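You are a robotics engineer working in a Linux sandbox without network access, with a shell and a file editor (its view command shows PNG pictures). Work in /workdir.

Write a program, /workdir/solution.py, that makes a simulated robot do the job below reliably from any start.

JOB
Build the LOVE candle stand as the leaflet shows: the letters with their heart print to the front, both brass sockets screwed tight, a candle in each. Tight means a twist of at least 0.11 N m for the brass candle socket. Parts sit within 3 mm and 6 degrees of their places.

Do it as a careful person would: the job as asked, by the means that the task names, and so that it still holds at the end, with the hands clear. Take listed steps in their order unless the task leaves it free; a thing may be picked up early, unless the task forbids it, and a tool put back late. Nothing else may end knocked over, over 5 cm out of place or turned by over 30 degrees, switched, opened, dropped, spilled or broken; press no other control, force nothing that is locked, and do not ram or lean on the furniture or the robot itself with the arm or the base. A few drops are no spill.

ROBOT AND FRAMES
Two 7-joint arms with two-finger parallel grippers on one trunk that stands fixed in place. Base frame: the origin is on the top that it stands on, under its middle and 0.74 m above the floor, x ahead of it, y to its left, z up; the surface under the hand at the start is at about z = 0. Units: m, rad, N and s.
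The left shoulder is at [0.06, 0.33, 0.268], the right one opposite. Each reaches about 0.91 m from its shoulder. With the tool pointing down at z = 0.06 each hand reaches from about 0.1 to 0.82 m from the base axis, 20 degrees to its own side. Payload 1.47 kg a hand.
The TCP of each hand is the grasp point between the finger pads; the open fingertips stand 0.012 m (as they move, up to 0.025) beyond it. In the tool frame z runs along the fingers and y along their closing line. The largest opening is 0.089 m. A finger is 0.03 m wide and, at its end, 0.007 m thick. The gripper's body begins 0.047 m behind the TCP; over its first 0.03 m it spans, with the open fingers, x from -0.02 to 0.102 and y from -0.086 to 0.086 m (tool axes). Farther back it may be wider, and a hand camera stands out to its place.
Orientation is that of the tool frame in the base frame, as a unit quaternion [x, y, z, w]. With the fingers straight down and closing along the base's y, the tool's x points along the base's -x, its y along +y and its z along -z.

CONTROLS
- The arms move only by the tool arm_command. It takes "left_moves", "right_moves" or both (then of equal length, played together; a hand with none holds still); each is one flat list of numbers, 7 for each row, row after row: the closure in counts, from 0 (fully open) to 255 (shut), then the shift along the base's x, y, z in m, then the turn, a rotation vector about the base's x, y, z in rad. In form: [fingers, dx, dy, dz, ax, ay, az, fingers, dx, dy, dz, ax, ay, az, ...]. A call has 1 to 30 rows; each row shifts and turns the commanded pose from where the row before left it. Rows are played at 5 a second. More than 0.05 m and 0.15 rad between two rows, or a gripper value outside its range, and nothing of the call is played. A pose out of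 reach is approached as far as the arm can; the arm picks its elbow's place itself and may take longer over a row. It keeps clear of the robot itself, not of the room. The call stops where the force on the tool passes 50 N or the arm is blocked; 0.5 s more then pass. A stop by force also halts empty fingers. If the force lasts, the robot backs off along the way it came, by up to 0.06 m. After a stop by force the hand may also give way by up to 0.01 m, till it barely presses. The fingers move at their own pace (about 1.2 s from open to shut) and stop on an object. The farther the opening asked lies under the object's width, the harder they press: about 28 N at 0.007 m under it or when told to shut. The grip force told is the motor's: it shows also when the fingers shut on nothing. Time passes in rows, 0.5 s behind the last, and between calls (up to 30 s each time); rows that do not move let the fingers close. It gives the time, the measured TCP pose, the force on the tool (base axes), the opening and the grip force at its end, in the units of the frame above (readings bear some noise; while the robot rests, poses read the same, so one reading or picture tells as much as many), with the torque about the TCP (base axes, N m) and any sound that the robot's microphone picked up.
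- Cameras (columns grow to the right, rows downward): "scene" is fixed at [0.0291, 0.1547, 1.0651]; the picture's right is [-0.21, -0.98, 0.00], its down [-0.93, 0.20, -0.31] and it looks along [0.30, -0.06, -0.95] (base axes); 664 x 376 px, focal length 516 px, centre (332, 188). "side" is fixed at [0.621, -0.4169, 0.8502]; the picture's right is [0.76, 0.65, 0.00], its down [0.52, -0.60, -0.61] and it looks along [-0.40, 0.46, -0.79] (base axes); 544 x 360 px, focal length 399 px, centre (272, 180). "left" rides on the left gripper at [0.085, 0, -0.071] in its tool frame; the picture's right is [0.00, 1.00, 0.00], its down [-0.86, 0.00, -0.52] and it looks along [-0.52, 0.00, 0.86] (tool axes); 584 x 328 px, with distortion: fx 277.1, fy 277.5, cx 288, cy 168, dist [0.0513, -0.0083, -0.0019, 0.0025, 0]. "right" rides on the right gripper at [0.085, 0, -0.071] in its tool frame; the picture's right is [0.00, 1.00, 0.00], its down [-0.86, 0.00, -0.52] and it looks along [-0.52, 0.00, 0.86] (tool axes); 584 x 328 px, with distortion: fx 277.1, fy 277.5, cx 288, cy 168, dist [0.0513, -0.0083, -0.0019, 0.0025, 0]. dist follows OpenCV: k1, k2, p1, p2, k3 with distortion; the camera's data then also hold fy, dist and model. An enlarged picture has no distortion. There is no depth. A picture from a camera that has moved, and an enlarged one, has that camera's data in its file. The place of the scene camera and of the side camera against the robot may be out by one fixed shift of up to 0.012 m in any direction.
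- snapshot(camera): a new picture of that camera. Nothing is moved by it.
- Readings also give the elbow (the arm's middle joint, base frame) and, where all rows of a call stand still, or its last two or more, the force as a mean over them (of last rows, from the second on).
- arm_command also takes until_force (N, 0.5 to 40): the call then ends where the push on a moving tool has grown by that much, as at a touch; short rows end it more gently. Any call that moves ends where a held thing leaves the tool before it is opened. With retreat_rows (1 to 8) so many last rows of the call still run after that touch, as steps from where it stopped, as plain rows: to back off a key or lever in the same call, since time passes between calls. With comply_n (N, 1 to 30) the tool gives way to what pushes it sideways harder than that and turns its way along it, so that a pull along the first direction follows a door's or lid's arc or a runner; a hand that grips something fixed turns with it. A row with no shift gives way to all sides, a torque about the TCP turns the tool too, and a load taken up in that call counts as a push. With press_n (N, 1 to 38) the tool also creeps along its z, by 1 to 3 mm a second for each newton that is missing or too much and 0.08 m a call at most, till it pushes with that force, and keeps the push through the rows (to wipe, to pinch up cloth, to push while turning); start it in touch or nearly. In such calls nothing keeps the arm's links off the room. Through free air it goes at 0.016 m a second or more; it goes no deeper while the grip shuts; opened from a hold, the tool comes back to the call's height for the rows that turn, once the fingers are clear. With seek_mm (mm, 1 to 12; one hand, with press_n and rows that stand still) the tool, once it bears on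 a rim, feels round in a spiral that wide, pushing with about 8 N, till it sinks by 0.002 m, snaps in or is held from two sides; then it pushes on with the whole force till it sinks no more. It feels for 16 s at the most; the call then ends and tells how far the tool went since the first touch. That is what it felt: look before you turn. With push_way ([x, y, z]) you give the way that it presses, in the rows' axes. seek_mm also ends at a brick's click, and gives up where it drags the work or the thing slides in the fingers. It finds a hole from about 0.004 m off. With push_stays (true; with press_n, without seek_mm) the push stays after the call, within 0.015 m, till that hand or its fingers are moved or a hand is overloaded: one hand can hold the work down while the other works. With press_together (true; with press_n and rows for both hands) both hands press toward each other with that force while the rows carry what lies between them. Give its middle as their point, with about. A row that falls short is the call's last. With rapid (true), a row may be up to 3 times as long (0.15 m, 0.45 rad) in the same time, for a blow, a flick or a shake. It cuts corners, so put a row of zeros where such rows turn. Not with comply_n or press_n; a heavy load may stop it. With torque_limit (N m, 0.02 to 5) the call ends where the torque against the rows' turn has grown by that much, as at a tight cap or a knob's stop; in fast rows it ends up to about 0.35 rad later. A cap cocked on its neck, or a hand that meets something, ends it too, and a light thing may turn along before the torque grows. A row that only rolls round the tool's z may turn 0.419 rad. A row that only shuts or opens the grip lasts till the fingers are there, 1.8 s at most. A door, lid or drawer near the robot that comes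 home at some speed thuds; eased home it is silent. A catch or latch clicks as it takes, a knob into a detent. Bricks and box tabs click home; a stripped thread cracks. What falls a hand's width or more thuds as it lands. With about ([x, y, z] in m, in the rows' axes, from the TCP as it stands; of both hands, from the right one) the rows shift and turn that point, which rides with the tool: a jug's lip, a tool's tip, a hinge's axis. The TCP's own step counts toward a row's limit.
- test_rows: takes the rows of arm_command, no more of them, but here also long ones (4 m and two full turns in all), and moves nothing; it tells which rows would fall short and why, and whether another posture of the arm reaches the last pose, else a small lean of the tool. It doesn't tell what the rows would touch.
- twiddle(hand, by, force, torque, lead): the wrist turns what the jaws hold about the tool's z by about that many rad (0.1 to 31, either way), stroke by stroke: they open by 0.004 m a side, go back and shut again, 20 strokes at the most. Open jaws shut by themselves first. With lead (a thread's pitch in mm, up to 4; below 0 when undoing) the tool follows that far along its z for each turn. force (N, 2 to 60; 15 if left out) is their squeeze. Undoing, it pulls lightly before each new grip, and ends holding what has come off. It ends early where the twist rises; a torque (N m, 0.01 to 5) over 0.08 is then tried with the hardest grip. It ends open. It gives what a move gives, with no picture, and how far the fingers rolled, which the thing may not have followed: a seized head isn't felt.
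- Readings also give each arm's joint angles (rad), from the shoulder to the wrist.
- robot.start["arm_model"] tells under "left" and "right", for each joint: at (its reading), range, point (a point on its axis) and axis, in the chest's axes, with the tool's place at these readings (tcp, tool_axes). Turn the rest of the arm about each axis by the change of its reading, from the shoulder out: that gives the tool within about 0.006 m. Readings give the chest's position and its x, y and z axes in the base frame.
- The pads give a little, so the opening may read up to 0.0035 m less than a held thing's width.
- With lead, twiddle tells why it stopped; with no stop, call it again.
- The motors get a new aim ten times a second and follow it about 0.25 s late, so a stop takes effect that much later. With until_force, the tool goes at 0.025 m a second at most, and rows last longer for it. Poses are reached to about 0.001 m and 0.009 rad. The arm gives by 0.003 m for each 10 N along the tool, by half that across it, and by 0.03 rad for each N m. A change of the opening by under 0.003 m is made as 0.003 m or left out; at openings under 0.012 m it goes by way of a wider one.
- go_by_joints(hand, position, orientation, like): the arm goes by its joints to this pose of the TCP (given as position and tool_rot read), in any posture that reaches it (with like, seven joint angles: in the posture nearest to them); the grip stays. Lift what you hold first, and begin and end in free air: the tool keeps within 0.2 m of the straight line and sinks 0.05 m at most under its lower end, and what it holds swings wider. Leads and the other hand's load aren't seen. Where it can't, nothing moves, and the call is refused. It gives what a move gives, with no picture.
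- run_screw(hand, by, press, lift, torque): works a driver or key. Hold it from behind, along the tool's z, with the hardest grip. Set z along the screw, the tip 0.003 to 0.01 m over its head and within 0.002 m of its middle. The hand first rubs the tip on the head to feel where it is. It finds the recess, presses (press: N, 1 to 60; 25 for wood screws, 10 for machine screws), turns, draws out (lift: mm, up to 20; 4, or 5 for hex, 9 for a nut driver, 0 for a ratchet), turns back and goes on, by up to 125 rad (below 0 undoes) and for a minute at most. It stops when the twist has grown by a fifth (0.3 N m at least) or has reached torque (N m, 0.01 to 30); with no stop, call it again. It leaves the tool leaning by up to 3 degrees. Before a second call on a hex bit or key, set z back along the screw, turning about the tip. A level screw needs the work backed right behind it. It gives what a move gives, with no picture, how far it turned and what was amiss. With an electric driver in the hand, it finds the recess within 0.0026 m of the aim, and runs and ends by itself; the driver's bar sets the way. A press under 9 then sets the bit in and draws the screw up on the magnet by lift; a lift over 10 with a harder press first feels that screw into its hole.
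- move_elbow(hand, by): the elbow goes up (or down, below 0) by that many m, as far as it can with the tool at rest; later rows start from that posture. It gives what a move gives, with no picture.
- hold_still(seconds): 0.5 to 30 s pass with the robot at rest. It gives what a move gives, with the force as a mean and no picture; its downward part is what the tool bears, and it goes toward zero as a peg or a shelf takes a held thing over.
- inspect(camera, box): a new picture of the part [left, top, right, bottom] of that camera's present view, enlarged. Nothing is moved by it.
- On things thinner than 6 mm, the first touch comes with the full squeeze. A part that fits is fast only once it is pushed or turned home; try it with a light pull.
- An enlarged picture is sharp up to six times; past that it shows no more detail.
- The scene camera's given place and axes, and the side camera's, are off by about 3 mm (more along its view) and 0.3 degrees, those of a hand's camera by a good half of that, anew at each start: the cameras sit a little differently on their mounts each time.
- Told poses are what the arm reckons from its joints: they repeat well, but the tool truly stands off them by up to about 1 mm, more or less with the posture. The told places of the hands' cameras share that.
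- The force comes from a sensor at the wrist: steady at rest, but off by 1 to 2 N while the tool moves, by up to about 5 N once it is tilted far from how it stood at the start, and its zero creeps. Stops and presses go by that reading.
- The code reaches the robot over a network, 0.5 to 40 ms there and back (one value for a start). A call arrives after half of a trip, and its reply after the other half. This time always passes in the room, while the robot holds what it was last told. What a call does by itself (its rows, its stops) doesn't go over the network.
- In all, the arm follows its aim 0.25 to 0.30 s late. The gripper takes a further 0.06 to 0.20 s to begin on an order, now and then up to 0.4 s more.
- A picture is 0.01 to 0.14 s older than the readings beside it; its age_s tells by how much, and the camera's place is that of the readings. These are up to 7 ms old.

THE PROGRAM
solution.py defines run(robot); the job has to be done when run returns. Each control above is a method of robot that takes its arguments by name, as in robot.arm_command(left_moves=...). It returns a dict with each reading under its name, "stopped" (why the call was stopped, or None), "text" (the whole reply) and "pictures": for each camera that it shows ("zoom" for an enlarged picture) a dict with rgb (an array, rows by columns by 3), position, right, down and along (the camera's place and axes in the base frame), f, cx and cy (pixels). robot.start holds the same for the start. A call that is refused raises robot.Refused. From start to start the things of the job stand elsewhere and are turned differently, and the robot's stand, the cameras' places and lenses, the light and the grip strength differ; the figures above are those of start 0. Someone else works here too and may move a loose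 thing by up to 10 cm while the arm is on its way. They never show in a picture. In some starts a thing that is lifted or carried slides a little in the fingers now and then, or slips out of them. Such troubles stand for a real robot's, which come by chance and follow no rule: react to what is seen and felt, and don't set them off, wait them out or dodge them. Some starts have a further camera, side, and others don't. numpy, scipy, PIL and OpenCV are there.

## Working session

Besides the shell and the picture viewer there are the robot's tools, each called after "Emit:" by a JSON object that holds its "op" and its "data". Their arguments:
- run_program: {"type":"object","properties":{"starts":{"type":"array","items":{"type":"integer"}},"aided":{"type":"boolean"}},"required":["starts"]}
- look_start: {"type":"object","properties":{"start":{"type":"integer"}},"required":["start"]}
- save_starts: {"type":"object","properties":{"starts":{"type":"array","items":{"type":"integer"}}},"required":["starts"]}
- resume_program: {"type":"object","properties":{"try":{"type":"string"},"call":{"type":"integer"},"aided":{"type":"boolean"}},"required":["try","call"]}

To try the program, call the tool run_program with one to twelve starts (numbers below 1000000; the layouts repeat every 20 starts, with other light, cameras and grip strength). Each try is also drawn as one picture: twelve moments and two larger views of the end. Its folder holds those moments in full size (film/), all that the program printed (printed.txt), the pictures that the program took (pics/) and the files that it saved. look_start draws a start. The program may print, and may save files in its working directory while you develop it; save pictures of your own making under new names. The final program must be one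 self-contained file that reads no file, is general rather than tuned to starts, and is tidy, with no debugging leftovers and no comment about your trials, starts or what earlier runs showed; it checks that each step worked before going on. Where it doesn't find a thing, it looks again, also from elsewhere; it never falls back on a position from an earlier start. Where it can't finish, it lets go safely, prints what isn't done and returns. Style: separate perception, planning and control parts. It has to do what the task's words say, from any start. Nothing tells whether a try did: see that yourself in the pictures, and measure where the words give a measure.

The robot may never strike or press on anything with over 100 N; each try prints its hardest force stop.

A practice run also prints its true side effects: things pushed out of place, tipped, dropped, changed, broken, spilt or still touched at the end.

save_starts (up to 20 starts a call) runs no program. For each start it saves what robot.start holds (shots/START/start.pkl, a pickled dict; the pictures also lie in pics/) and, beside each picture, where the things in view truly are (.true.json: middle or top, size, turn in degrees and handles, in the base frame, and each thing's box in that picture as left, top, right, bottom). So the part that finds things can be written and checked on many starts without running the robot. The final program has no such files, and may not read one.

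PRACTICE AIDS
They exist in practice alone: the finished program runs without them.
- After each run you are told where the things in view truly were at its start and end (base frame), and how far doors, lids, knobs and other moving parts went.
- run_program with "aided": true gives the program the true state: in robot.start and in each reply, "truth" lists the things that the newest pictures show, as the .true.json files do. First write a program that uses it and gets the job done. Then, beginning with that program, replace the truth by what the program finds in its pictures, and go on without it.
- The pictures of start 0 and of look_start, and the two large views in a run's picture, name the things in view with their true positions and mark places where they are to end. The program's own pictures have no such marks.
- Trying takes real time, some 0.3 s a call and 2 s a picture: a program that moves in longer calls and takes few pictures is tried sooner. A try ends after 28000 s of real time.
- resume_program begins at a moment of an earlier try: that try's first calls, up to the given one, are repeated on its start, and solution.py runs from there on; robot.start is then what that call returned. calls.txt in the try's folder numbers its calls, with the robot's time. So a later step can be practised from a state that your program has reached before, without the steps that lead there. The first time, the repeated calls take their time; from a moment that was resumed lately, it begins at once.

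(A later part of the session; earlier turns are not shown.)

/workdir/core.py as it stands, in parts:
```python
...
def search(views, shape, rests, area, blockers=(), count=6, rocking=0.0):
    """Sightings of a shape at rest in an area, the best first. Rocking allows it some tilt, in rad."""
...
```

Emit:
{"op": "run_program", "data": {"starts": [101,102,103,104,105,106,107,113], "aided": true}}

```text
start 101: the program ran to its end; ended at 781 s after 545 calls; force stops 0; side effects: love l is still touched; picture: runs/015_start101/film.png
truly, at the start (base frame, m): letter stand middle [0.327, -0.026, 0.017], turned -78.0 degrees; block letter l middle [0.339, 0.243, 0.045], turned -111.0 degrees; block letter o middle [0.237, 0.282, 0.045], turned -111.0 degrees; block letter v middle [0.376, 0.336, 0.045], turned -111.0 degrees; block letter e middle [0.273, 0.376, 0.045], turned -111.0 degrees; battery taper candle middle [0.345, -0.265, 0.063], turned -90.0 degrees; battery taper candle middle [0.345, -0.355, 0.063], turned -90.0 degrees; brass candle socket middle [0.25, -0.265, 0.032], turned -90.0 degrees; brass candle socket middle [0.25, -0.355, 0.032], turned -90.0 degrees; leaflet middle [0.556, -0.032, 0.133], turned -92.0 degrees; candle board middle [0.295, -0.31, 0.008], turned -90.0 degrees; letter board middle [0.306, 0.309, 0.008], turned -111.0 degrees
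truly, at the end (base frame, m): letter stand middle [0.324, -0.023, 0.017], turned -79.0 degrees; block letter l middle [0.427, 0.376, 0.287], turned 0.0 degrees; block letter o middle [0.237, 0.282, 0.045], turned -111.0 degrees; block letter v middle [0.376, 0.336, 0.045], turned -111.0 degrees; block letter e middle [0.273, 0.376, 0.045], turned -111.0 degrees; battery taper candle middle [0.345, -0.265, 0.063], turned -90.0 degrees; battery taper candle middle [0.345, -0.355, 0.063], turned -90.0 degrees; brass candle socket middle [0.296, 0.125, 0.044], turned -21.0 degrees; brass candle socket middle [0.353, -0.17, 0.044], turned -118.0 degrees; letter board middle [0.306, 0.309, 0.008], turned -111.0 degrees; candle board middle [0.295, -0.31, 0.008], turned -90.0 degrees
!! SETBACK in screw the right hand did not get there: out of reach
!! SETBACK in take the socket is not where it was
!! elbow excess 0.02 room 0.40 t529 real [-0.01  0.42  0.54] tool [0.3  0.12 0.3 ]
!! SETBACK in put_in the letter L does not go in
Not done: letter L, letter O, letter V, letter E, candle by the L, candle by the E
Setback: the letter L does not go in
Not done: letter L, letter O, letter V, letter E, candle by the L, candle by the E
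max left elbow y 0.4201

start 102: the program ran to its end; ended at 802 s after 554 calls; force stops 0; side effects: love e is still touched; picture: runs/015_start102/film.png
truly, at the start (base frame, m): letter stand middle [0.266, -0.029, 0.017], turned -52.0 degrees; block letter l middle [0.353, 0.221, 0.045], turned -83.0 degrees; block letter o middle [0.244, 0.206, 0.045], turned -83.0 degrees; block letter v middle [0.34, 0.32, 0.045], turned -83.0 degrees; block letter e middle [0.231, 0.306, 0.045], turned -83.0 degrees; battery taper candle middle [0.38, -0.313, 0.063], turned -84.0 degrees; battery taper candle middle [0.389, -0.403, 0.063], turned -84.0 degrees; brass candle socket middle [0.285, -0.323, 0.032], turned -84.0 degrees; brass candle socket middle [0.294, -0.413, 0.032], turned -84.0 degrees; candle board middle [0.335, -0.363, 0.008], turned -84.0 degrees; leaflet middle [0.574, -0.013, 0.133], turned -90.0 degrees; letter board middle [0.292, 0.264, 0.008], turned -83.0 degrees
truly, at the end (base frame, m): letter stand middle [0.261, -0.032, 0.017], turned -50.0 degrees; block letter l middle [0.211, 0.04, 0.057], turned -50.0 degrees; block letter o middle [0.248, -0.005, 0.057], turned -50.0 degrees; block letter v middle [0.285, -0.049, 0.057], turned -50.0 degrees; block letter e middle [0.418, 0.367, 0.288], turned -180.0 degrees; battery taper candle middle [0.38, -0.313, 0.063], turned -84.0 degrees; battery taper candle middle [0.389, -0.403, 0.063], turned -84.0 degrees; brass candle socket middle [0.356, -0.147, 0.044], turned 1.0 degrees; brass candle socket middle [0.165, 0.084, 0.044], turned 132.0 degrees; candle board middle [0.335, -0.363, 0.008], turned -84.0 degrees; letter board middle [0.292, 0.264,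 0.008], turned -82.0 degrees
!! SETBACK in fill the socket by the L is not to be seen
!! SETBACK in put_in the letter L does not go in
!! elbow excess 0.05 room 0.39 t793 real [-0.09  0.44  0.5 ] tool [0.23 0.31 0.08]
!! elbow excess 1.00 room 0.39 t796 real [-0.12  0.47  0.46] tool [0.24 0.29 0.18]
!! SETBACK in carry_to the left hand did not get there: stopped in row 8 (left hand): the arm was blocked (forearm on something outside); the commanded pose is 
!! elbow excess 0.09 room 0.39 t802 real [0.01 0.48 0.52] tool [0.42 0.37 0.3 ]
Not done: letter E, candle by the L, candle by the E
!! elbow excess 0.09 room 0.39 t802 real [0.01 0.48 0.52] tool [0.42 0.37 0.3 ]
Not done: letter E, candle by the L, candle by the E
max left elbow y 0.481

start 103: the program ran to its end; ended at 726 s after 504 calls; force stops 0; side effects: none; picture: runs/015_start103/film.png
truly, at the start (base frame, m): letter stand middle [0.269, 0.029, 0.017], turned -79.0 degrees; block letter l middle [0.372, 0.336, 0.045], turned -70.0 degrees; block letter o middle [0.269, 0.298, 0.045], turned -70.0 degrees; block letter v middle [0.339, 0.43, 0.045], turned -70.0 degrees; block letter e middle [0.235, 0.393, 0.045], turned -70.0 degrees; battery taper candle middle [0.355, -0.209, 0.063], turned -91.0 degrees; battery taper candle middle [0.354, -0.299, 0.063], turned -91.0 degrees; brass candle socket middle [0.26, -0.208, 0.032], turned -91.0 degrees; brass candle socket middle [0.259, -0.298, 0.032], turned -91.0 degrees; leaflet middle [0.551, -0.009, 0.133], turned -88.0 degrees; candle board middle [0.304, -0.254, 0.008], turned -91.0 degrees; letter board middle [0.304, 0.364, 0.008], turned -70.0 degrees
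truly, at the end (base frame, m): letter stand middle [0.266, 0.029, 0.017], turned -80.0 degrees; block letter l middle [0.259, 0.116, 0.057], turned -80.0 degrees; block letter o middle [0.269, 0.058, 0.057], turned -80.0 degrees; block letter v middle [0.279, 0.001, 0.057], turned -79.0 degrees; block letter e middle [0.289, -0.055, 0.057], turned -80.0 degrees; battery taper candle middle [0.293, -0.119, 0.099], turned -35.0 degrees; battery taper candle middle [0.239, 0.177, 0.099], turned 2.0 degrees; brass candle socket middle [0.239, 0.176, 0.044], turned -111.0 degrees; brass candle socket middle [0.293, -0.119, 0.044], turned 133.0 degrees; letter board middle [0.303, 0.364, 0.008], turned -70.0 degrees; candle board middle [0.304, -0.254, 0.008], turned -91.0 degrees; leaflet middle [0.551, -0.009, 0.133], turned -88.0 degrees
!! elbow excess 0.02 room 0.44 t591 real [-0.21  0.4   0.36] tool [0.23 0.39 0.22]
!! elbow excess 0.07 room 0.44 t610 real [0.07 0.36 0.56] tool [ 0.29 -0.06  0.18]
Done.
 adopt t721 r tool(323.0 67.8 299.9 h-147) w88.7 ey-0.29 j4 1.84  
Done.
max left elbow y 0.4399

start 104: the program ran to its end; ended at 743 s after 523 calls; force stops 0; side effects: none; picture: runs/015_start104/film.png
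truly, at the start (base frame, m): letter stand middle [0.265, -0.001, 0.017], turned 106.0 degrees; block letter l middle [0.35, 0.28, 0.045], turned -100.0 degrees; block letter o middle [0.242, 0.298, 0.045], turned -100.0 degrees; block letter v middle [0.367, 0.379, 0.045], turned -100.0 degrees; block letter e middle [0.259, 0.397, 0.045], turned -100.0 degrees; battery taper candle middle [0.383, -0.247, 0.063], turned -81.0 degrees; battery taper candle middle [0.397, -0.336, 0.063], turned -81.0 degrees; brass candle socket middle [0.29, -0.262, 0.032], turned -81.0 degrees; brass candle socket middle [0.303, -0.351, 0.032], turned -81.0 degrees; leaflet middle [0.561, 0.04, 0.133], turned -84.0 degrees; letter board middle [0.305, 0.339, 0.008], turned -100.0 degrees; candle board middle [0.341, -0.3, 0.008], turned -81.0 degrees
truly, at the end (base frame, m): letter stand middle [0.265, 0.0, 0.017], turned 106.0 degrees; block letter l middle [0.281, -0.086, 0.057], turned 106.0 degrees; block letter o middle [0.265, -0.029, 0.057], turned 106.0 degrees; block letter v middle [0.249, 0.025, 0.057], turned 106.0 degrees; block letter e middle [0.233, 0.082, 0.057], turned 106.0 degrees; battery taper candle middle [0.306, -0.144, 0.099], turned 9.0 degrees; battery taper candle middle [0.224, 0.144, 0.099], turned -2.0 degrees; brass candle socket middle [0.223, 0.144, 0.044], turned 47.0 degrees; brass candle socket middle [0.306, -0.144, 0.044], turned 134.0 degrees; candle board middle [0.341, -0.3, 0.008], turned -81.0 degrees; letter board middle [0.304, 0.339, 0.008], turned -100.0 degrees; leaflet middle [0.561, 0.04, 0.133], turned -84.0 degrees
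!! elbow excess 0.10 room 0.38 t513 real [-0.08  0.48  0.49] tool [0.24 0.3  0.08]
!! elbow excess 0.12 room 0.38 t519 real [0.12 0.35 0.56] tool [ 0.26 -0.03  0.11]
!! elbow excess 1.00 room 0.38 t531 real [0.13 0.37 0.56] tool [ 0.26 -0.03  0.14]
!! elbow excess 0.04 room 0.38 t534 real [0.13 0.42 0.54] tool [ 0.26 -0.03  0.22]
!! elbow excess 0.13 room 0.38 t599 real [-0.15  0.51  0.38] tool [0.26 0.4  0.22]
!! elbow excess 0.13 room 0.38 t601 real [-0.16  0.5   0.38] tool [0.26 0.4  0.13]
!! elbow excess 0.13 room 0.38 t606 real [-0.14  0.51  0.4 ] tool [0.26 0.4  0.06]
!! elbow excess 0.13 room 0.38 t609 real [-0.15  0.5   0.39] tool [0.26 0.4  0.08]
!! elbow excess 0.12 room 0.38 t617 real [-0.05  0.29  0.54] tool [0.23 0.08 0.16]
Done.
 adopt t738 r tool(318.3 44.4 300.2 h-141) w88.7 ey-0.31 j4 1.93  
Done.
max left elbow y 0.5081

start 105: the program ran to its end; ended at 690 s after 486 calls; force stops 0; side effects: none; picture: runs/015_start105/film.png
truly, at the start (base frame, m): letter stand middle [0.306, 0.039, 0.017], turned -73.0 degrees; block letter l middle [0.397, 0.298, 0.045], turned -108.0 degrees; block letter o middle [0.292, 0.332, 0.045], turned -108.0 degrees; block letter v middle [0.428, 0.393, 0.045], turned -108.0 degrees; block letter e middle [0.323, 0.428, 0.045], turned -108.0 degrees; battery taper candle middle [0.439, -0.231, 0.063], turned -97.0 degrees; battery taper candle middle [0.428, -0.32, 0.063], turned -97.0 degrees; brass candle socket middle [0.353, -0.207, 0.032], turned 136.0 degrees; brass candle socket middle [0.333, -0.309, 0.032], turned -97.0 degrees; leaflet middle [0.625, 0.11, 0.133], turned -90.0 degrees; candle board middle [0.384, -0.27, 0.008], turned -97.0 degrees; letter board middle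 [0.36, 0.363, 0.008], turned -108.0 degrees
truly, at the end (base frame, m): letter stand middle [0.308, 0.036, 0.017], turned -74.0 degrees; block letter l middle [0.292, 0.122, 0.057], turned -73.0 degrees; block letter o middle [0.308, 0.066, 0.057], turned -74.0 degrees; block letter v middle [0.324, 0.011, 0.057], turned -74.0 degrees; block letter e middle [0.34, -0.045, 0.057], turned -74.0 degrees; battery taper candle middle [0.267, 0.18, 0.099], turned -3.0 degrees; battery taper candle middle [0.35, -0.108, 0.099], turned -26.0 degrees; brass candle socket middle [0.266, 0.18, 0.044], turned -83.0 degrees; brass candle socket middle [0.35, -0.108, 0.044], turned 92.0 degrees; letter board middle [0.36, 0.363, 0.008], turned -108.0 degrees; candle board middle [0.384, -0.27, 0.008], turned -97.0 degrees; leaflet middle [0.625, 0.11, 0.133], turned -90.0 degrees
!! elbow excess 0.02 room 0.38 t423 real [-0.02  0.4   0.55] tool [0.4  0.31 0.3 ]
!! elbow excess 0.01 room 0.38 t425 real [0.03 0.37 0.56] tool [0.4  0.31 0.13]
!! elbow excess 0.02 room 0.38 t458 real [-0.03  0.4   0.54] tool [0.29 0.13 0.22]
Done.
 adopt t685 r tool(363.1 80.5 300.5 h-141) w88.9 ey-0.26 j4 1.71  
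Done.
max left elbow y 0.4001

start 106: the program ran to its end; ended at 760 s after 544 calls; force stops 0; side effects: none; picture: runs/015_start106/film.png
truly, at the start (base frame, m): letter stand middle [0.367, -0.051, 0.017], turned -89.0 degrees; block letter l middle [0.4, 0.21, 0.045], turned -90.0 degrees; block letter o middle [0.29, 0.209, 0.045], turned -90.0 degrees; block letter v middle [0.4, 0.31, 0.045], turned -90.0 degrees; block letter e middle [0.29, 0.31, 0.045], turned -90.0 degrees; battery taper candle middle [0.405, -0.309, 0.063], turned -96.0 degrees; battery taper candle middle [0.395, -0.398, 0.063], turned -96.0 degrees; brass candle socket middle [0.324, -0.316, 0.032], turned 70.0 degrees; brass candle socket middle [0.301, -0.388, 0.032], turned -96.0 degrees; candle board middle [0.351, -0.348, 0.008], turned -96.0 degrees; letter board middle [0.345, 0.26, 0.008], turned -90.0 degrees; leaflet middle [0.614, -0.086, 0.133], turned -89.0 degrees
truly, at the end (base frame, m): letter stand middle [0.367, -0.049, 0.017], turned -90.0 degrees; block letter l middle [0.375, 0.038, 0.057], turned -90.0 degrees; block letter o middle [0.375, -0.021, 0.057], turned -89.0 degrees; block letter v middle [0.376, -0.078, 0.057], turned -90.0 degrees; block letter e middle [0.376, -0.136, 0.057], turned -90.0 degrees; battery taper candle middle [0.368, -0.198, 0.099], turned -40.0 degrees; battery taper candle middle [0.366, 0.102, 0.099], turned 2.0 degrees; brass candle socket middle [0.366, 0.101, 0.044], turned 15.0 degrees; brass candle socket middle [0.368, -0.199, 0.044], turned 107.0 degrees; letter board middle [0.344, 0.26, 0.008], turned -90.0 degrees; candle board middle [0.351, -0.348, 0.008], turned -96.0 degrees
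!! elbow excess 0.03 room 0.38 t67 real [-0.    0.42  0.55] tool [0.42 0.35 0.3 ]
!! elbow excess 0.02 room 0.38 t505 real [-0.09  0.4   0.52] tool [0.29 0.21 0.22]
!! elbow excess 0.02 room 0.38 t507 real [-0.06  0.38  0.54] tool [0.29 0.21 0.13]
!! elbow excess 0.02 room 0.38 t521 real [0.11 0.28 0.56] tool [ 0.38 -0.02  0.17]
Done.
 adopt t756 r tool(431.0 -20.5 300.4 h-157) w88.4 ey-0.30 j4 1.82  
Done.
max left elbow y 0.4209

start 107: the program ran to its end; ended at 740 s after 513 calls; force stops 0; side effects: none; picture: runs/015_start107/film.png
truly, at the start (base frame, m): letter stand middle [0.309, 0.068, 0.017], turned -51.0 degrees; block letter l middle [0.425, 0.388, 0.045], turned -68.0 degrees; block letter o middle [0.323, 0.347, 0.045], turned -68.0 degrees; block letter v middle [0.388, 0.481, 0.045], turned -68.0 degrees; block letter e middle [0.286, 0.44, 0.045], turned -68.0 degrees; battery taper candle middle [0.439, -0.17, 0.063], turned -98.0 degrees; battery taper candle middle [0.426, -0.259, 0.063], turned -98.0 degrees; brass candle socket middle [0.345, -0.156, 0.032], turned -98.0 degrees; brass candle socket middle [0.332, -0.245, 0.032], turned -98.0 degrees; candle board middle [0.383, -0.207, 0.008], turned -98.0 degrees; leaflet middle [0.605, 0.097, 0.133], turned -88.0 degrees; letter board middle [0.355, 0.414, 0.008], turned -68.0 degrees
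truly, at the end (base frame, m): letter stand middle [0.308, 0.064, 0.017], turned -51.0 degrees; block letter l middle [0.267, 0.128, 0.064], turned -52.0 degrees; block letter o middle [0.323, 0.347, 0.045], turned -68.0 degrees; block letter v middle [0.388, 0.481, 0.045], turned -68.0 degrees; block letter e middle [0.286, 0.44, 0.045], turned -68.0 degrees; battery taper candle middle [0.439, -0.17, 0.063], turned -98.0 degrees; battery taper candle middle [0.426, -0.259, 0.063], turned -98.0 degrees; brass candle socket middle [0.214, 0.181, 0.044], turned -48.0 degrees; brass candle socket middle [0.403, -0.052, 0.044], turned 121.0 degrees; letter board middle [0.355, 0.414, 0.008], turned -68.0 degrees; candle board middle [0.383, -0.207, 0.008], turned -98.0 degrees
!! SETBACK in put_in the letter L does not go in
!! SETBACK in fill the letter L is not to be seen
!! SETBACK in fill the letter L is not to be seen
Not done: letter L, letter O, letter V, letter E, candle by the L, candle by the E
 adopt t737 l tool(370.7 343.5 299.8 h104) w88.7 ey0.30 j4 2.36  
Not done: letter L, letter O, letter V, letter E, candle by the L, candle by the E
max left elbow y 0.4379

start 113: the program ran to its end; ended at 717 s after 500 calls; force stops 0; side effects: pressed on wallx+ with the arm or base; picture: runs/015_start113/film.png
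truly, at the start (base frame, m): letter stand middle [0.332, -0.089, 0.017], turned -76.0 degrees; block letter l middle [0.35, 0.16, 0.045], turned -90.0 degrees; block letter o middle [0.24, 0.159, 0.045], turned -90.0 degrees; block letter v middle [0.35, 0.26, 0.045], turned -90.0 degrees; block letter e middle [0.24, 0.26, 0.045], turned -90.0 degrees; battery taper candle middle [0.345, -0.365, 0.063], turned -90.0 degrees; battery taper candle middle [0.345, -0.455, 0.063], turned -90.0 degrees; brass candle socket middle [0.253, -0.351, 0.032], turned 82.0 degrees; brass candle socket middle [0.269, -0.47, 0.032], turned 149.0 degrees; leaflet middle [0.558, -0.072, 0.133], turned -90.0 degrees; candle board middle [0.295, -0.41, 0.008], turned -90.0 degrees; letter board middle [0.295, 0.21, 0.008], turned -90.0 degrees
truly, at the end (base frame, m): letter stand middle [0.332, -0.088, 0.017], turned -77.0 degrees; block letter l middle [0.319, -0.002, 0.057], turned -76.0 degrees; block letter o middle [0.333, -0.058, 0.057], turned -77.0 degrees; block letter v middle [0.346, -0.114, 0.057], turned -77.0 degrees; block letter e middle [0.24, 0.26, 0.045], turned -90.0 degrees; battery taper candle middle [0.345, -0.365, 0.063], turned -90.0 degrees; battery taper candle middle [0.345, -0.455, 0.063], turned -90.0 degrees; brass candle socket middle [0.367, -0.234, 0.044], turned -150.0 degrees; brass candle socket middle [0.297, 0.058, 0.044], turned 95.0 degrees; candle board middle [0.295, -0.41, 0.008], turned -90.0 degrees; letter board middle [0.295, 0.21, 0.008], turned -90.0 degrees
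!! elbow excess 0.07 room 0.38 t68 real [0.03 0.44 0.55] tool [0.4  0.21 0.3 ]
!! SETBACK in survey the left hand did not get there: stopped in row 15 (left hand): the arm was blocked (forearm on something outside); the commanded pose is n
!! SETBACK in take the fingers met something beside the E
!! elbow excess 0.04 room 0.38 t620 real [-0.15  0.42  0.46] tool [0.24 0.27 0.25]
!! elbow excess 0.04 room 0.38 t627 real [-0.01  0.32  0.56] tool [0.42 0.31 0.3 ]
!! SETBACK in take the fingers met something beside the E
!! elbow excess 0.04 room 0.38 t717 real [-0.01  0.32  0.56] tool [0.42 0.31 0.3 ]
Not done: letter E, candle by the L, candle by the E
!! elbow excess 0.04 room 0.38 t717 real [-0.01  0.32  0.56] tool [0.42 0.31 0.3 ]
Not done: letter E, candle by the L, candle by the E
max left elbow y 0.435
```

```bash
cd /workdir; cat > slides.py <<'EOF'
import sys,re,glob,numpy as np
for f in sorted(glob.glob(f'runs/{sys.argv[1]}*/log.txt')):
    print(f); prev=None; t=0
    for l in open(f):
        m=re.search(r' t(\d+) ',l)
        if m: t=m.group(1)
        if 'true in hand' in l:
            v=[np.array(x.split(),float) for x in re.findall(r'\[([^\]]*)\]',l)[:2]]; d=v[0]-v[1]
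            if np.abs(d).max()>1.8 or "'tilt': 0" not in l: print('  ',t,l[17:26],d.round(1),l[l.index("'yaw"):].strip())
EOF
python slides.py 015 | head -120
```

```text
runs/015_start101/log.txtTraceback (most recent call last):
  File "/workdir/slides.py", line 9, in <module>
    if np.abs(d).max()>1.8 or "'tilt': 0" not in l: print('  ',t,l[17:26],d.round(1),l[l.index("'yaw"):].strip())
                                                                                       ~~~~~~~^^^^^^^^
ValueError: substring not found
```

```bash
cd /workdir && grep "true in hand" runs/015_start107/log.txt | sed -n '1,2p;7,30p' | cut -c1-150; grep -B3 -A32 "== fill.*socket by the E" runs/015_start107/log.txt | grep -v "true in" | cut -c1-150 | tail -26
```

```text
    true in hand e socket [-0.5 -0.3 14.9] est [-0.3 -0.3 14.9] {'size': [0.03, 0.03, 0.034], 'tilt': 0}
    true in hand e socket [-0.1 -0.8 15. ] est [-0.4 -1.1 14.6] {'size': [0.03, 0.03, 0.034], 'tilt': 0}
    true in hand e socket [-0.7 -0.5 15.2] est [-0.8  0.3 15.2] {'size': [0.03, 0.03, 0.034], 'tilt': 0}
    true in hand e socket [-0.7 -0.5 15.2] est [-0.7 -1.  15.2] {'size': [0.03, 0.03, 0.034], 'tilt': 0}
    true in hand e socket [-1.1 -0.2 15.7] est [-0.7 -1.  15.2] {'size': [0.03, 0.03, 0.034], 'tilt': 0}
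    true in hand letter l [6.9 0.1 9.6] est [ 8.4 -0.2  9.1] {'size': [0.048, 0.012, 0.083], 'tilt': 0}
    true in hand letter l [ 8.  -0.1 13.2] est [8.4 0.4 9.1] {'size': [0.048, 0.012, 0.083], 'tilt': 2}
    true in hand letter l [ 8.  -0.1 13.2] est [8.4 0.6 9.1] {'size': [0.048, 0.012, 0.083], 'tilt': 2}
    true in hand letter l [ 7.6 -0.3 13.3] est [8.4 0.6 9.1] {'size': [0.048, 0.012, 0.083], 'tilt': 2}
    true in hand letter l [ 7.7 -0.4 12.7] est [8.4 0.5 9.1] {'size': [0.048, 0.012, 0.083], 'tilt': 1}
    true in hand letter l [ 7.5 -0.7 13.4] est [8.4 0.4 9.1] {'size': [0.048, 0.012, 0.083], 'tilt': 1}
    true in hand letter l [ 7.9 -0.4 13.1] est [8.4 0.7 9.1] {'size': [0.048, 0.012, 0.083], 'tilt': 2}
    true in hand letter l [ 7.6  0.1 12.6] est [8.4 1.  9.1] {'size': [0.048, 0.012, 0.083], 'tilt': 2}
    true in hand letter l [ 7.4 -0.8 12.3] est [8.4 0.8 9.1] {'size': [0.048, 0.012, 0.083], 'tilt': 1}
    true in hand letter l [ 7.8 -0.4 12.4] est [8.4 0.7 9.1] {'size': [0.048, 0.012, 0.083], 'tilt': 1}
    true in hand letter l [ 7.5 -0.5 12.5] est [8.4 0.8 9.1] {'size': [0.048, 0.012, 0.083], 'tilt': 2}
== fill t433 socket by the E
 adopt t435 r tool(402.8 -53.5 300.0 h164) w45.2 ey-0.33 j4 1.98  
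 adopt t441 l tool(419.7 468.0 299.8 h-180) w31.9 ey0.32 j4 2.16  
   fit#63 L s0.96 (424.8 386.5 15.0 y-68.7 t0.0) d [-0.  -0.3  0. ] [ 0.   0.  -0.3]
   fit#64 L s0.94 (424.7 386.6 15.0 y-68.6 t0.0) d [-0.1  0.2  0. ] [0.  0.  0.1]
 feel_down t452 l tool(422.0 393.6 54.8 h111) w31.9 ey0.34 j4 2.62  False
   fit#65 L s0.93 (424.8 386.7 15.0 y-68.6 t0.0) d [0.1 0.1 0. ] [ 0.  0. -0.]
   fit#66 L s0.87 (424.3 386.5 15.0 y-68.7 t0.0) d [ 0.   0.6 -0. ] [-0.  0.  0.]
 take t457 l tool(421.6 394.4 54.6 h111) w12.0 ey0.34 j4 2.62 load(424.3 386.5 15.0 y-68.7 t0.0) 
 lift t459 l tool(421.5 394.3 79.7 h111) w12.0 ey0.34 j4 2.60 load(424.2 386.4 40.1 y-68.7 t0.0) 
   fit#67 L s0.46 (261.8 136.1 102.6 y-51.0 t0.3) d [-0.   0.2 -0. ] [-0. -0.  0.]
   fit#68 stand s0.95 (309.3 62.6 27.0 y-51.3 t0.0) d [-0.2 -1.  -0. ] [-0.  0. -0.]
 feel_down t467 l tool(257.0 142.7 83.3 h129) w12.0 ey0.33 j4 2.90 load(261.9 135.7 43.7 y-51.2 t0.3) False
 carry_to t467 l tool(257.0 142.7 83.3 h129) w12.0 ey0.33 j4 2.90 load(261.9 135.7 43.7 y-51.2 t0.3) 
   fit#69 L s0.36 (261.9 135.7 43.7 y-51.2 t0.3) d [ 0.  -0.1 -0. ] [-0.  0.  0.]
   fit#70 stand s1.00 (309.2 62.4 27.0 y-51.3 t0.0) d [-0.1 -0.3  0. ] [-0.  0.  0.]
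 feel_down t473 l tool(257.1 142.0 70.8 h128) w12.0 ey0.32 j4 2.92 load(261.9 134.9 31.2 y-51.6 t0.3) True
   fit#71 L s0.36 (261.9 134.8 42.1 y-51.6 t0.3) d [-0.  -0.1 -0. ] [-0.  0.  0.]
   fit#72 stand s1.00 (308.9 62.8 27.0 y-51.4 t0.0) d [-0.3  0.5 -0. ] [ 0.   0.  -0.1]
 feel_down t480 l tool(255.8 142.5 81.4 h128) w12.0 ey0.33 j4 2.91 load(260.8 135.5 41.8 y-51.6 t0.3) True
   fit#73 L s0.38 (260.6 135.4 41.8 y-51.6 t0.3) d [-0.   0.3 -0. ] [ 0.  0. -0.]
   fit#74 stand s1.00 (309.1 62.9 27.0 y-51.4 t0.0) d [0.2 0.  0. ] [ 0.  0. -0.]
 feel_down t485 l tool(257.0 141.7 70.8 h129) w12.0 ey0.32 j4 2.91 load(261.8 134.9 31.2 y-51.1 t0.2) True
   fit#75 L s0.36 (261.4 134.8 42.5 y-51.1 t0.2) d [ 0.   0.3 -0. ] [ 0. -0. -0.]
   fit#76 stand s1.00 (309.1 62.9 27.0 y-51.4 t0.0) d [-0.1  0.1 -0. ] [0. 0. 0.]
 feel_down t491 l tool(256.4 144.0 81.6 h128) w12.0 ey0.33 j4 2.91 load(260.8 137.0 42.0 y-51.6 t0.2) True
```

```bash
cd /workdir && cat > slides.py <<'EOF'
import sys,re,glob,numpy as np
for f in sorted(glob.glob(f'runs/{sys.argv[1]}*/log.txt')):
    print(f); prev=None; t=0
    for l in open(f):
        m=re.search(r' t(\d+) ',l)
        if m: t=m.group(1)
        if l.startswith((' let_go','!! SET')): prev=None
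        if l.startswith('!! SET'): print('  ',t,l[:110].strip())
        if 'true in hand' in l:
            v=[np.array(x.split(),float) for x in re.findall(r'\[([^\]]*)\]',l)[:2]]; tl=int(re.search(r"'tilt': (\d+)",l).group(1))
            if prev is not None and (np.abs(v[0]-prev[0]).max()>1.8 or abs(tl-prev[1])>1): print('  ',t,l[17:26],'moved',(v[0]-prev[0]).round(1),'tilt',prev[1],tl,'err',(v[0]-v[1]).round(1))
            prev=v[0],tl
EOF
python slides.py 015 | head -70
```

```text
runs/015_start101/log.txt
   152 e socket  moved [ 1.2  0.5 19.1] tilt 0 0 err [ 1.6  1.2 19. ]
   162 e socket  moved [-0.6  0.2 -0.5] tilt 0 6 err [-3.8  1.6 -1.6]
   171 e socket  moved [ 0.3 -0.3  0.3] tilt 7 2 err [-2.1  0.8 -0.3]
   184 !! SETBACK in screw the right hand did not get there: out of reach
   304 !! SETBACK in take the socket is not where it was
   734 letter l  moved [-0.1  0.2  1.9] tilt 0 0 err [-0.3 -0.7  2.4]
   774 !! SETBACK in put_in the letter L does not go in
runs/015_start102/log.txt
   142 !! SETBACK in fill the socket by the L is not to be seen
   538 letter l  moved [-0.2  0.8  8.5] tilt 0 3 err [-0.9  1.3  9. ]
   596 !! SETBACK in put_in the letter L does not go in
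   796 !! SETBACK in carry_to the left hand did not get there: stopped in row 8 (left hand): the arm was blocked (for
runs/015_start103/log.txt
   610 letter e  moved [-1.8 -0.5 -0.9] tilt 0 0 err [-1.5 -1.2 -0.2]
runs/015_start104/log.txt
runs/015_start105/log.txt
runs/015_start106/log.txt
runs/015_start107/log.txt
   459 letter l  moved [ 1.1 -0.2  3.6] tilt 0 2 err [-0.4 -0.5  4.1]
   514 !! SETBACK in put_in the letter L does not go in
   628 !! SETBACK in fill the letter L is not to be seen
   733 !! SETBACK in fill the letter L is not to be seen
runs/015_start113/log.txt
   68 !! SETBACK in survey the left hand did not get there: stopped in row 15 (left hand): the arm was blocked (fore
   619 !! SETBACK in take the fingers met something beside the E
   712 !! SETBACK in take the fingers met something beside the E
```

```bash
cd /workdir && grep -B12 -A3 "!! SETBACK" runs/015_start101/log.txt | grep -v "true in\|search#" | cut -c1-190 | head -40; echo; grep -B22 "!! SETBACK" runs/015_start102/log.txt | head -24 | cut -c1-170
```

```text
   fit#32 socket s0.91 (294.9 123.0 37.7 y-13.2 t0.8) d [-0.2 -0.   0.4] [-0.5 -0.5 -0. ]
   fit#33 stand s0.77 (323.8 -24.3 27.0 y-78.8 t0.0) d [ 0.1  0.2 -0. ] [-0. -0. -0.]
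   fit#34 stand s0.77 (323.8 -24.4 27.0 y-78.9 t0.0) d [0.1 0.2 0. ] [ 0.  -0.   0.1]
 feel_down t182 r tool(297.3 121.9 83.7 h-11) w28.8 ey-0.30 j4 1.97 load(295.4 122.4 31.8 y-13.2 t0.2) True
 put_in t182 r tool(297.3 121.9 83.7 h-11) w28.8 ey-0.30 j4 1.97 load(295.4 122.4 31.8 y-13.2 t0.2) 
 steady_twist t184 r tool(297.3 121.9 83.9 h-11) w28.8 ey-0.30 j4 1.97 load(295.4 122.4 32.0 y-13.2 t0.2) 0.01
    | right hand out of reach, approached as far as the arm can: row 4 (row 4: joint 1 at its end (1 is at the shoulder); short by 0.002 m and 0.052 rad)
   fit#35 socket s0.33 (296.1 122.7 33.1 y0.0 t0.0) d [-1.7  0.  -0.2] [0. 0. 0.]
   fit#36 socket s0.89 (297.1 122.5 29.7 y0.0 t0.0) d [ 0.2  0.  -0.2] [0. 0. 0.]
   fit#37 stand s0.70 (324.8 -25.0 27.0 y-79.3 t0.0) d [-0.2 -0.1 -0. ] [ 0.   0.  -0.4]
    | right hand out of reach, approached as far as the arm can: row 1 (row 1: joint 1 at its end (1 is at the shoulder); short by 0.009 m and 0.0 rad)
!! SETBACK in screw the right hand did not get there: out of reach
Setback: the right hand did not get there: out of reach
== free_hands t192 
 adopt t199 r tool(299.2 122.0 300.0 h-13) w88.3 ey-0.27 j4 1.71  
--
 adopt t289 l tool(353.9 259.2 232.9 h135) w88.7 ey0.38 j4 2.56  
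== survey t292 
 adopt t298 l tool(363.2 347.7 300.2 h-145) w88.7 ey0.33 j4 2.38  
 adopt t304 r tool(420.0 -423.6 300.2 h180) w49.6 ey-0.27 j4 2.19  
   fit#68 socket s0.82 (250.3 -355.5 15.0 y143.1 t0.0) d [ 0.3 -0.5  0. ] [0. 0. 0.]
   fit#69 socket s0.82 (250.3 -355.5 15.0 y143.1 t0.0) d [ 0.2 -0.1  0. ] [0. 0. 0.]
   fit#70 socket s0.00 (250.3 -355.5 15.0 y143.1 t0.0) d [0. 0. 0.] [0. 0. 0.]
   fit#71 socket s0.13 (243.8 -386.1 15.0 y143.1 t0.0) d [ 0.5 -0.1  0. ] [0. 0. 0.]
!! SETBACK in take the socket is not where it was
Setback: the socket is not where it was
== free_hands t313 
 adopt t317 r tool(250.3 -355.6 300.1 h143) w88.3 ey-0.21 j4 2.58  
--
   fit#156 L s0.68 (314.9 61.6 42.1 y-78.9 t0.3) d [-0.  -0.3 -0. ] [-0.   0.  -0.2]
   fit#157 stand s0.87 (323.6 -24.8 27.0 y-79.2 t0.0) d [ 0.1 -0.   0. ] [0. 0. 0.]
 feel_down t763 l tool(315.9 70.4 81.4 h100) w12.1 ey0.30 j4 2.61 load(316.1 61.9 41.1 y-79.4 t0.2) True
   fit#158 L s0.70 (316.0 62.0 41.7 y-79.4 t0.1) d [-0.  -0.1 -0. ] [-0.1  0.  -0. ]
   fit#159 stand s0.87 (323.6 -24.8 27.0 y-79.2 t0.0) d [-0.  0.  0.] [ 0.  0. -0.]
 feel_down t769 l tool(316.3 68.4 80.9 h100) w12.1 ey0.30 j4 2.60 load(316.5 60.0 40.6 y-79.4 t0.1) True
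   fit#160 L s0.71 (316.2 60.1 41.8 y-79.4 t0.1) d [-0.   0.2 -0. ] [-0.1  0.   0. ]
   fit#161 stand s0.86 (323.6 -24.9 27.0 y-79.2 t0.0) d [ 0.1 -0.1  0. ] [ 0.  0. -0.]
 feel_down t774 l tool(314.5 72.6 69.9 h100) w12.1 ey0.30 j4 2.63 load(314.7 63.8 29.7 y-78.9 t0.4) True
!! SETBACK in put_in the letter L does not go in
Setback: the letter L does not go in

   cal s0.55 (267.5 -30.7 27.0 y128.5 t0.0) [-0.4 -2.8  5.3] [ 0.0036 -0.0002 -0.    ]
 adopt t66 l tool(267.9 -28.5 299.7 h-148) w88.8 ey0.29 j4 2.05  
 adopt t72 r tool(419.7 -428.4 299.3 h-180) w88.8 ey-0.43 j4 2.18  
   cal s0.96 (266.0 -30.5 27.0 y-52.0 t0.0) [0.6 0.6 0.7] [-0.0005  0.0022  0.0009]
   cal s0.52 (265.8 -30.2 27.0 y128.1 t0.1) [0.8 0.7 0.9] [-0.0006  0.0013  0.0002]
 adopt t91 r tool(267.4 -31.1 234.4 h-33) w88.8 ey-0.35 j4 2.38  
 adopt t100 r tool(382.1 -413.8 234.0 h133) w88.8 ey-0.31 j4 2.47  
   search#4 socket 0s s0.56(286.1 -323.5 15.0 y9.0 t0.0) s0.56(294.9 -413.2 15.0 y-25.4 t0.0) s0.56(286.2 -323.5 15.0 y-13.0 t0.0)
   search#5 candle 0s s0.81(388.6 -403.8 3.0 y-3.1 t0.0) s0.71(379.9 -314.1 3.0 y3.9 t0.0) s0.71(379.9 -314.1 3.0 y-11.0 t0.0)
   search#6 socket 0s s0.55(286.3 -323.7 15.0 y-13.1 t0.0) s0.55(294.9 -413.1 15.0 y-0.1 t0.0) s0.54(286.3 -323.7 15.0 y7.1 t0.0)
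 adopt t109 r tool(404.3 -372.5 234.1 h173) w88.8 ey-0.30 j4 2.43  
   search#7 socket 1s s0.56(285.3 -323.4 15.0 y2.6 t0.0) s0.56(285.3 -323.4 15.0 y7.2 t0.0) s0.54(294.2 -413.0 15.0 y-18.0 t0.0)
 adopt t114 r tool(343.6 -292.8 234.1 h-95) w88.8 ey-0.35 j4 2.59  
   search#8 socket 1s s0.57(285.5 -323.5 15.0 y4.1 t0.0) s0.56(285.5 -323.5 15.0 y6.7 t0.0) s0.54(294.3 -413.1 15.0 y-22.5 t0.0)
 adopt t123 r tool(323.4 -430.2 299.9 h82) w88.8 ey-0.23 j4 2.42  
 adopt t129 l tool(420.9 369.6 300.8 h-180) w88.8 ey0.33 j4 2.22  
   search#9 L 1s s0.61(232.0 303.7 15.0 y-79.4 t0.0) s0.37(245.7 203.0 15.0 y95.0 t0.0) s0.36(210.7 318.4 15.0 y-142.2 t0.0)
   search#10 O 1s s0.83(244.5 204.4 15.0 y97.7 t0.0) s0.83(244.5 204.4 15.0 y97.7 t0.0) s0.83(244.5 204.4 15.0 y-82.3 t0.0)
   search#11 V 1s s0.81(340.2 318.9 15.0 y-81.8 t0.0) s0.81(340.2 318.9 15.0 y98.2 t0.0) s0.81(340.2 318.9 15.0 y98.2 t0.0)
   search#12 E 1s s0.91(231.3 304.0 15.0 y-81.2 t0.0) s0.60(231.5 304.3 15.0 y98.2 t0.0) s0.48(340.0 320.5 15.0 y98.6 t0.0)
   search#13 L 2s s0.83(353.5 219.7 15.0 y-82.3 t0.0) s0.83(353.5 219.7 15.0 y-82.3 t0.0) s0.60(350.3 248.4 15.0 y95.2 t0.0)
== survey t142 
!! SETBACK in fill the socket by the L is not to be seen
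--
```

```bash
cd /workdir && python show.py 015_start101 68 69 70 015_start102 4 015_start101 32; grep -A16 "== fill.*letter V" runs/015_start113/log.txt | cut -c1-220; grep -B26 "^ put_in t182" runs/015_start101/log.txt | cut -c1-150; sed -n '/== free_hands t192/,/== survey/p' runs/015_start101/log.txt | grep -v "adopt\|search" | cut -c1-130
```

```text
== fill t602 letter V
    | head pan, tilt: [-0.237, 1.073]
    | stops so far: 1
    | head pan, tilt: [-0.237, 1.073]
    | stops so far: 1
    | head pan, tilt: [-0.237, 1.073]
    | stops so far: 1
 adopt t608 l tool(346.2 -113.4 219.9 h103) w32.3 ey0.09 j4 1.74  
    | head pan, tilt: [-0.237, 1.073]
    | stops so far: 1
   fit#90 E s0.94 (240.4 260.3 15.0 y-90.0 t0.0) d [-0.2 -0.   0. ] [ 0.  0. -1.]
    | head pan, tilt: [-0.237, 1.073]
    | stops so far: 1
   fit#91 E s0.89 (240.8 260.4 15.0 y-89.9 t0.0) d [0.4 0.1 0. ] [0. 0. 0.]
    | head pan, tilt: [-0.237, 1.073]
    | stops so far: 1
    | the left forearm leant on something, up to 220 N
 carry_to t162 r tool(297.1 121.7 93.5 h-12) w28.8 ey-0.30 j4 2.01 load(296.1 122.3 41.0 y-12.9 t0.0) 
    true in hand e socket [ 0.9  0.8 33.6] est [ 4.7 -0.8 35.2] {'size': [0.03, 0.03, 0.034], 'tilt': 6}
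   fit#20 socket s0.55 (296.2 122.3 40.9 y-12.9 t0.2) d [-0.1 -0.   0.1] [-0.1  0.2  0. ]
   fit#21 socket s0.48 (288.4 122.4 41.1 y-11.7 t10.2) d [-0.1 -0.   0.5] [-0.3 -0.2  0.1]
   fit#22 stand s0.64 (323.8 -24.1 27.0 y-78.8 t0.0) d [-0.6  0.1  0. ] [ 0.   0.  -0.2]
   fit#23 stand s0.69 (323.6 -24.2 27.0 y-78.9 t0.0) d [0.1 0.2 0. ] [0.  0.  0.1]
    | right hand out of reach, approached as far as the arm can: row 1 (row 1: joint 1 at its end (1 is at the shoulder); short by 0.004 m and 0.017 r
    | right hand out of reach, approached as far as the arm can: row 1 (row 1: joint 1 at its end (1 is at the shoulder); short by 0.003 m and 0.0 rad
 feel_down t166 r tool(297.9 121.9 94.8 h-12) w28.8 ey-0.30 j4 2.01 load(297.3 122.6 42.2 y-13.3 t0.3) False
    true in hand e socket [ 0.8  0.5 33.5] est [ 4.7 -0.8 35.3] {'size': [0.03, 0.03, 0.034], 'tilt': 7}
   fit#24 socket s0.52 (297.6 122.4 37.9 y-13.3 t0.4) d [-0.3 -0.2 -0.1] [-0. -0.  0.]
   fit#25 socket s0.77 (300.0 122.2 39.3 y-14.2 t4.9) d [ 0.1 -0.1  0.7] [-0.8 -6.4  0. ]
   fit#26 stand s0.68 (323.8 -24.1 27.0 y-78.9 t0.0) d [-0.1  0.   0. ] [-0. -0. -0.]
   fit#27 stand s0.72 (323.6 -24.2 27.0 y-78.9 t0.0) d [0.2 0.3 0. ] [0.  0.  0.2]
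 feel_down t171 r tool(296.8 122.6 85.1 h-11) w28.8 ey-0.30 j4 1.99 load(294.6 123.5 34.0 y-13.1 t0.3) True
    true in hand e socket [ 1.1  0.2 33.8] est [ 3.2 -0.6 34.1] {'size': [0.03, 0.03, 0.034], 'tilt': 2}
   fit#28 socket s0.80 (295.2 123.7 37.3 y-13.1 t0.8) d [-0.1 -0.3  0.4] [-0.5 -0.3 -0. ]
   fit#29 socket s0.52 (286.9 124.6 35.1 y-14.4 t13.8) d [-0.  -0.2  1. ] [-0.1 -3.1  0. ]
   fit#30 stand s0.75 (323.7 -24.5 27.0 y-78.8 t0.0) d [-0.  -0.4  0. ] [ 0. -0.  0.]
   fit#31 stand s0.74 (323.7 -24.5 27.0 y-78.8 t0.0) d [-0.1  0.1  0. ] [ 0.  0. -0.]
 feel_down t174 r tool(296.1 122.5 84.7 h-11) w28.8 ey-0.30 j4 1.98 load(293.8 122.8 33.2 y-13.2 t0.2) True
    true in hand e socket [ 1.2 -0.  33.6] est [ 3.  -0.6 34.5] {'size': [0.03, 0.03, 0.034], 'tilt': 1}
   fit#32 socket s0.91 (294.9 123.0 37.7 y-13.2 t0.8) d [-0.2 -0.   0.4] [-0.5 -0.5 -0. ]
   fit#33 stand s0.77 (323.8 -24.3 27.0 y-78.8 t0.0) d [ 0.1  0.2 -0. ] [-0. -0. -0.]
   fit#34 stand s0.77 (323.8 -24.4 27.0 y-78.9 t0.0) d [0.1 0.2 0. ] [ 0.  -0.   0.1]
 feel_down t182 r tool(297.3 121.9 83.7 h-11) w28.8 ey-0.30 j4 1.97 load(295.4 122.4 31.8 y-13.2 t0.2) True
 put_in t182 r tool(297.3 121.9 83.7 h-11) w28.8 ey-0.30 j4 1.97 load(295.4 122.4 31.8 y-13.2 t0.2) 
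== free_hands t192 
   fit#42 stand s0.97 (327.5 -24.3 27.0 y-78.9 t0.0) d [0.3 0.6 0. ] [ 0.   0.  -0.1]
   fit#43 socket s0.48 (298.6 122.8 27.4 y-78.9 t0.1) d [0.1 0.1 0.4] [ 0.1 -0.  -0. ]
   fit#44 socket s0.58 (301.0 120.7 31.5 y-78.4 t4.8) d [-0.2 -0.2  0.1] [-0.1  0.7  0. ]
   fit#45 socket s0.13 (356.0 -171.8 27.2 y-78.9 t0.7) d [ 0.2 -0.4  0.2] [ 0.6  0.4 -0. ]
   fit#46 socket s0.11 (349.3 -167.5 26.6 y-85.2 t4.3) d [-0.2 -0.2  0. ] [ 0.3 -0.3  0. ]
   fit#47 L s0.10 (318.7 62.3 27.1 y-78.8 t0.2) d [0.3 0.2 0.1] [ 0.1 -0.2  0.1]
   fit#48 L s0.24 (322.4 68.8 16.8 y-78.4 t7.3) d [-0.5 -0.   0.3] [-0.1  0.3 -0.7]
   fit#49 O s0.05 (329.7 5.5 27.0 y-79.0 t0.6) d [ 0.2 -0.  -0. ] [-0.5  0.2 -0.1]
   fit#50 O s0.08 (330.5 7.9 28.7 y-75.5 t5.3) d [ 0.4 -0.2  0. ] [-0.3  0.5 -0.6]
   fit#51 V s0.07 (340.9 -51.2 26.9 y-78.7 t0.8) d [-0.  -0.  -0.1] [-0.7  0.3  0.2]
   fit#52 V s0.14 (344.9 -52.0 28.0 y-76.6 t4.0) d [0.5 0.  0.2] [ 0.2 -0.5 -0.3]
   fit#53 E s0.06 (351.7 -108.3 27.1 y-79.2 t0.5) d [ 0.1 -0.4  0.1] [ 0.2 -0.5 -0.3]
   fit#54 E s0.16 (350.4 -102.7 19.2 y-79.9 t0.4) d [ 0.3  0.6 -0.2] [0.6 0.4 0.6]
   fit#55 candle s0.17 (297.9 123.1 39.5 y-78.9 t0.9) d [-0.3 -0.5  0.5] [-0.4 -0.8  0. ]
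   fit#56 candle s0.25 (303.8 117.8 33.8 y-80.7 t10.5) d [-0.4 -0.1 -0.2] [-0.   0.3  0. ]
   fit#57 candle s0.11 (355.8 -171.4 39.1 y-78.9 t0.7) d [-0.2 -0.6  0.1] [ 0.5 -0.5 -0. ]
   fit#58 candle s0.10 (353.9 -162.3 34.9 y-81.7 t9.2) d [-0.4 -0.5  0.2] [0.1 0.4 0.2]
== review_seats t245 
== survey t292 
```

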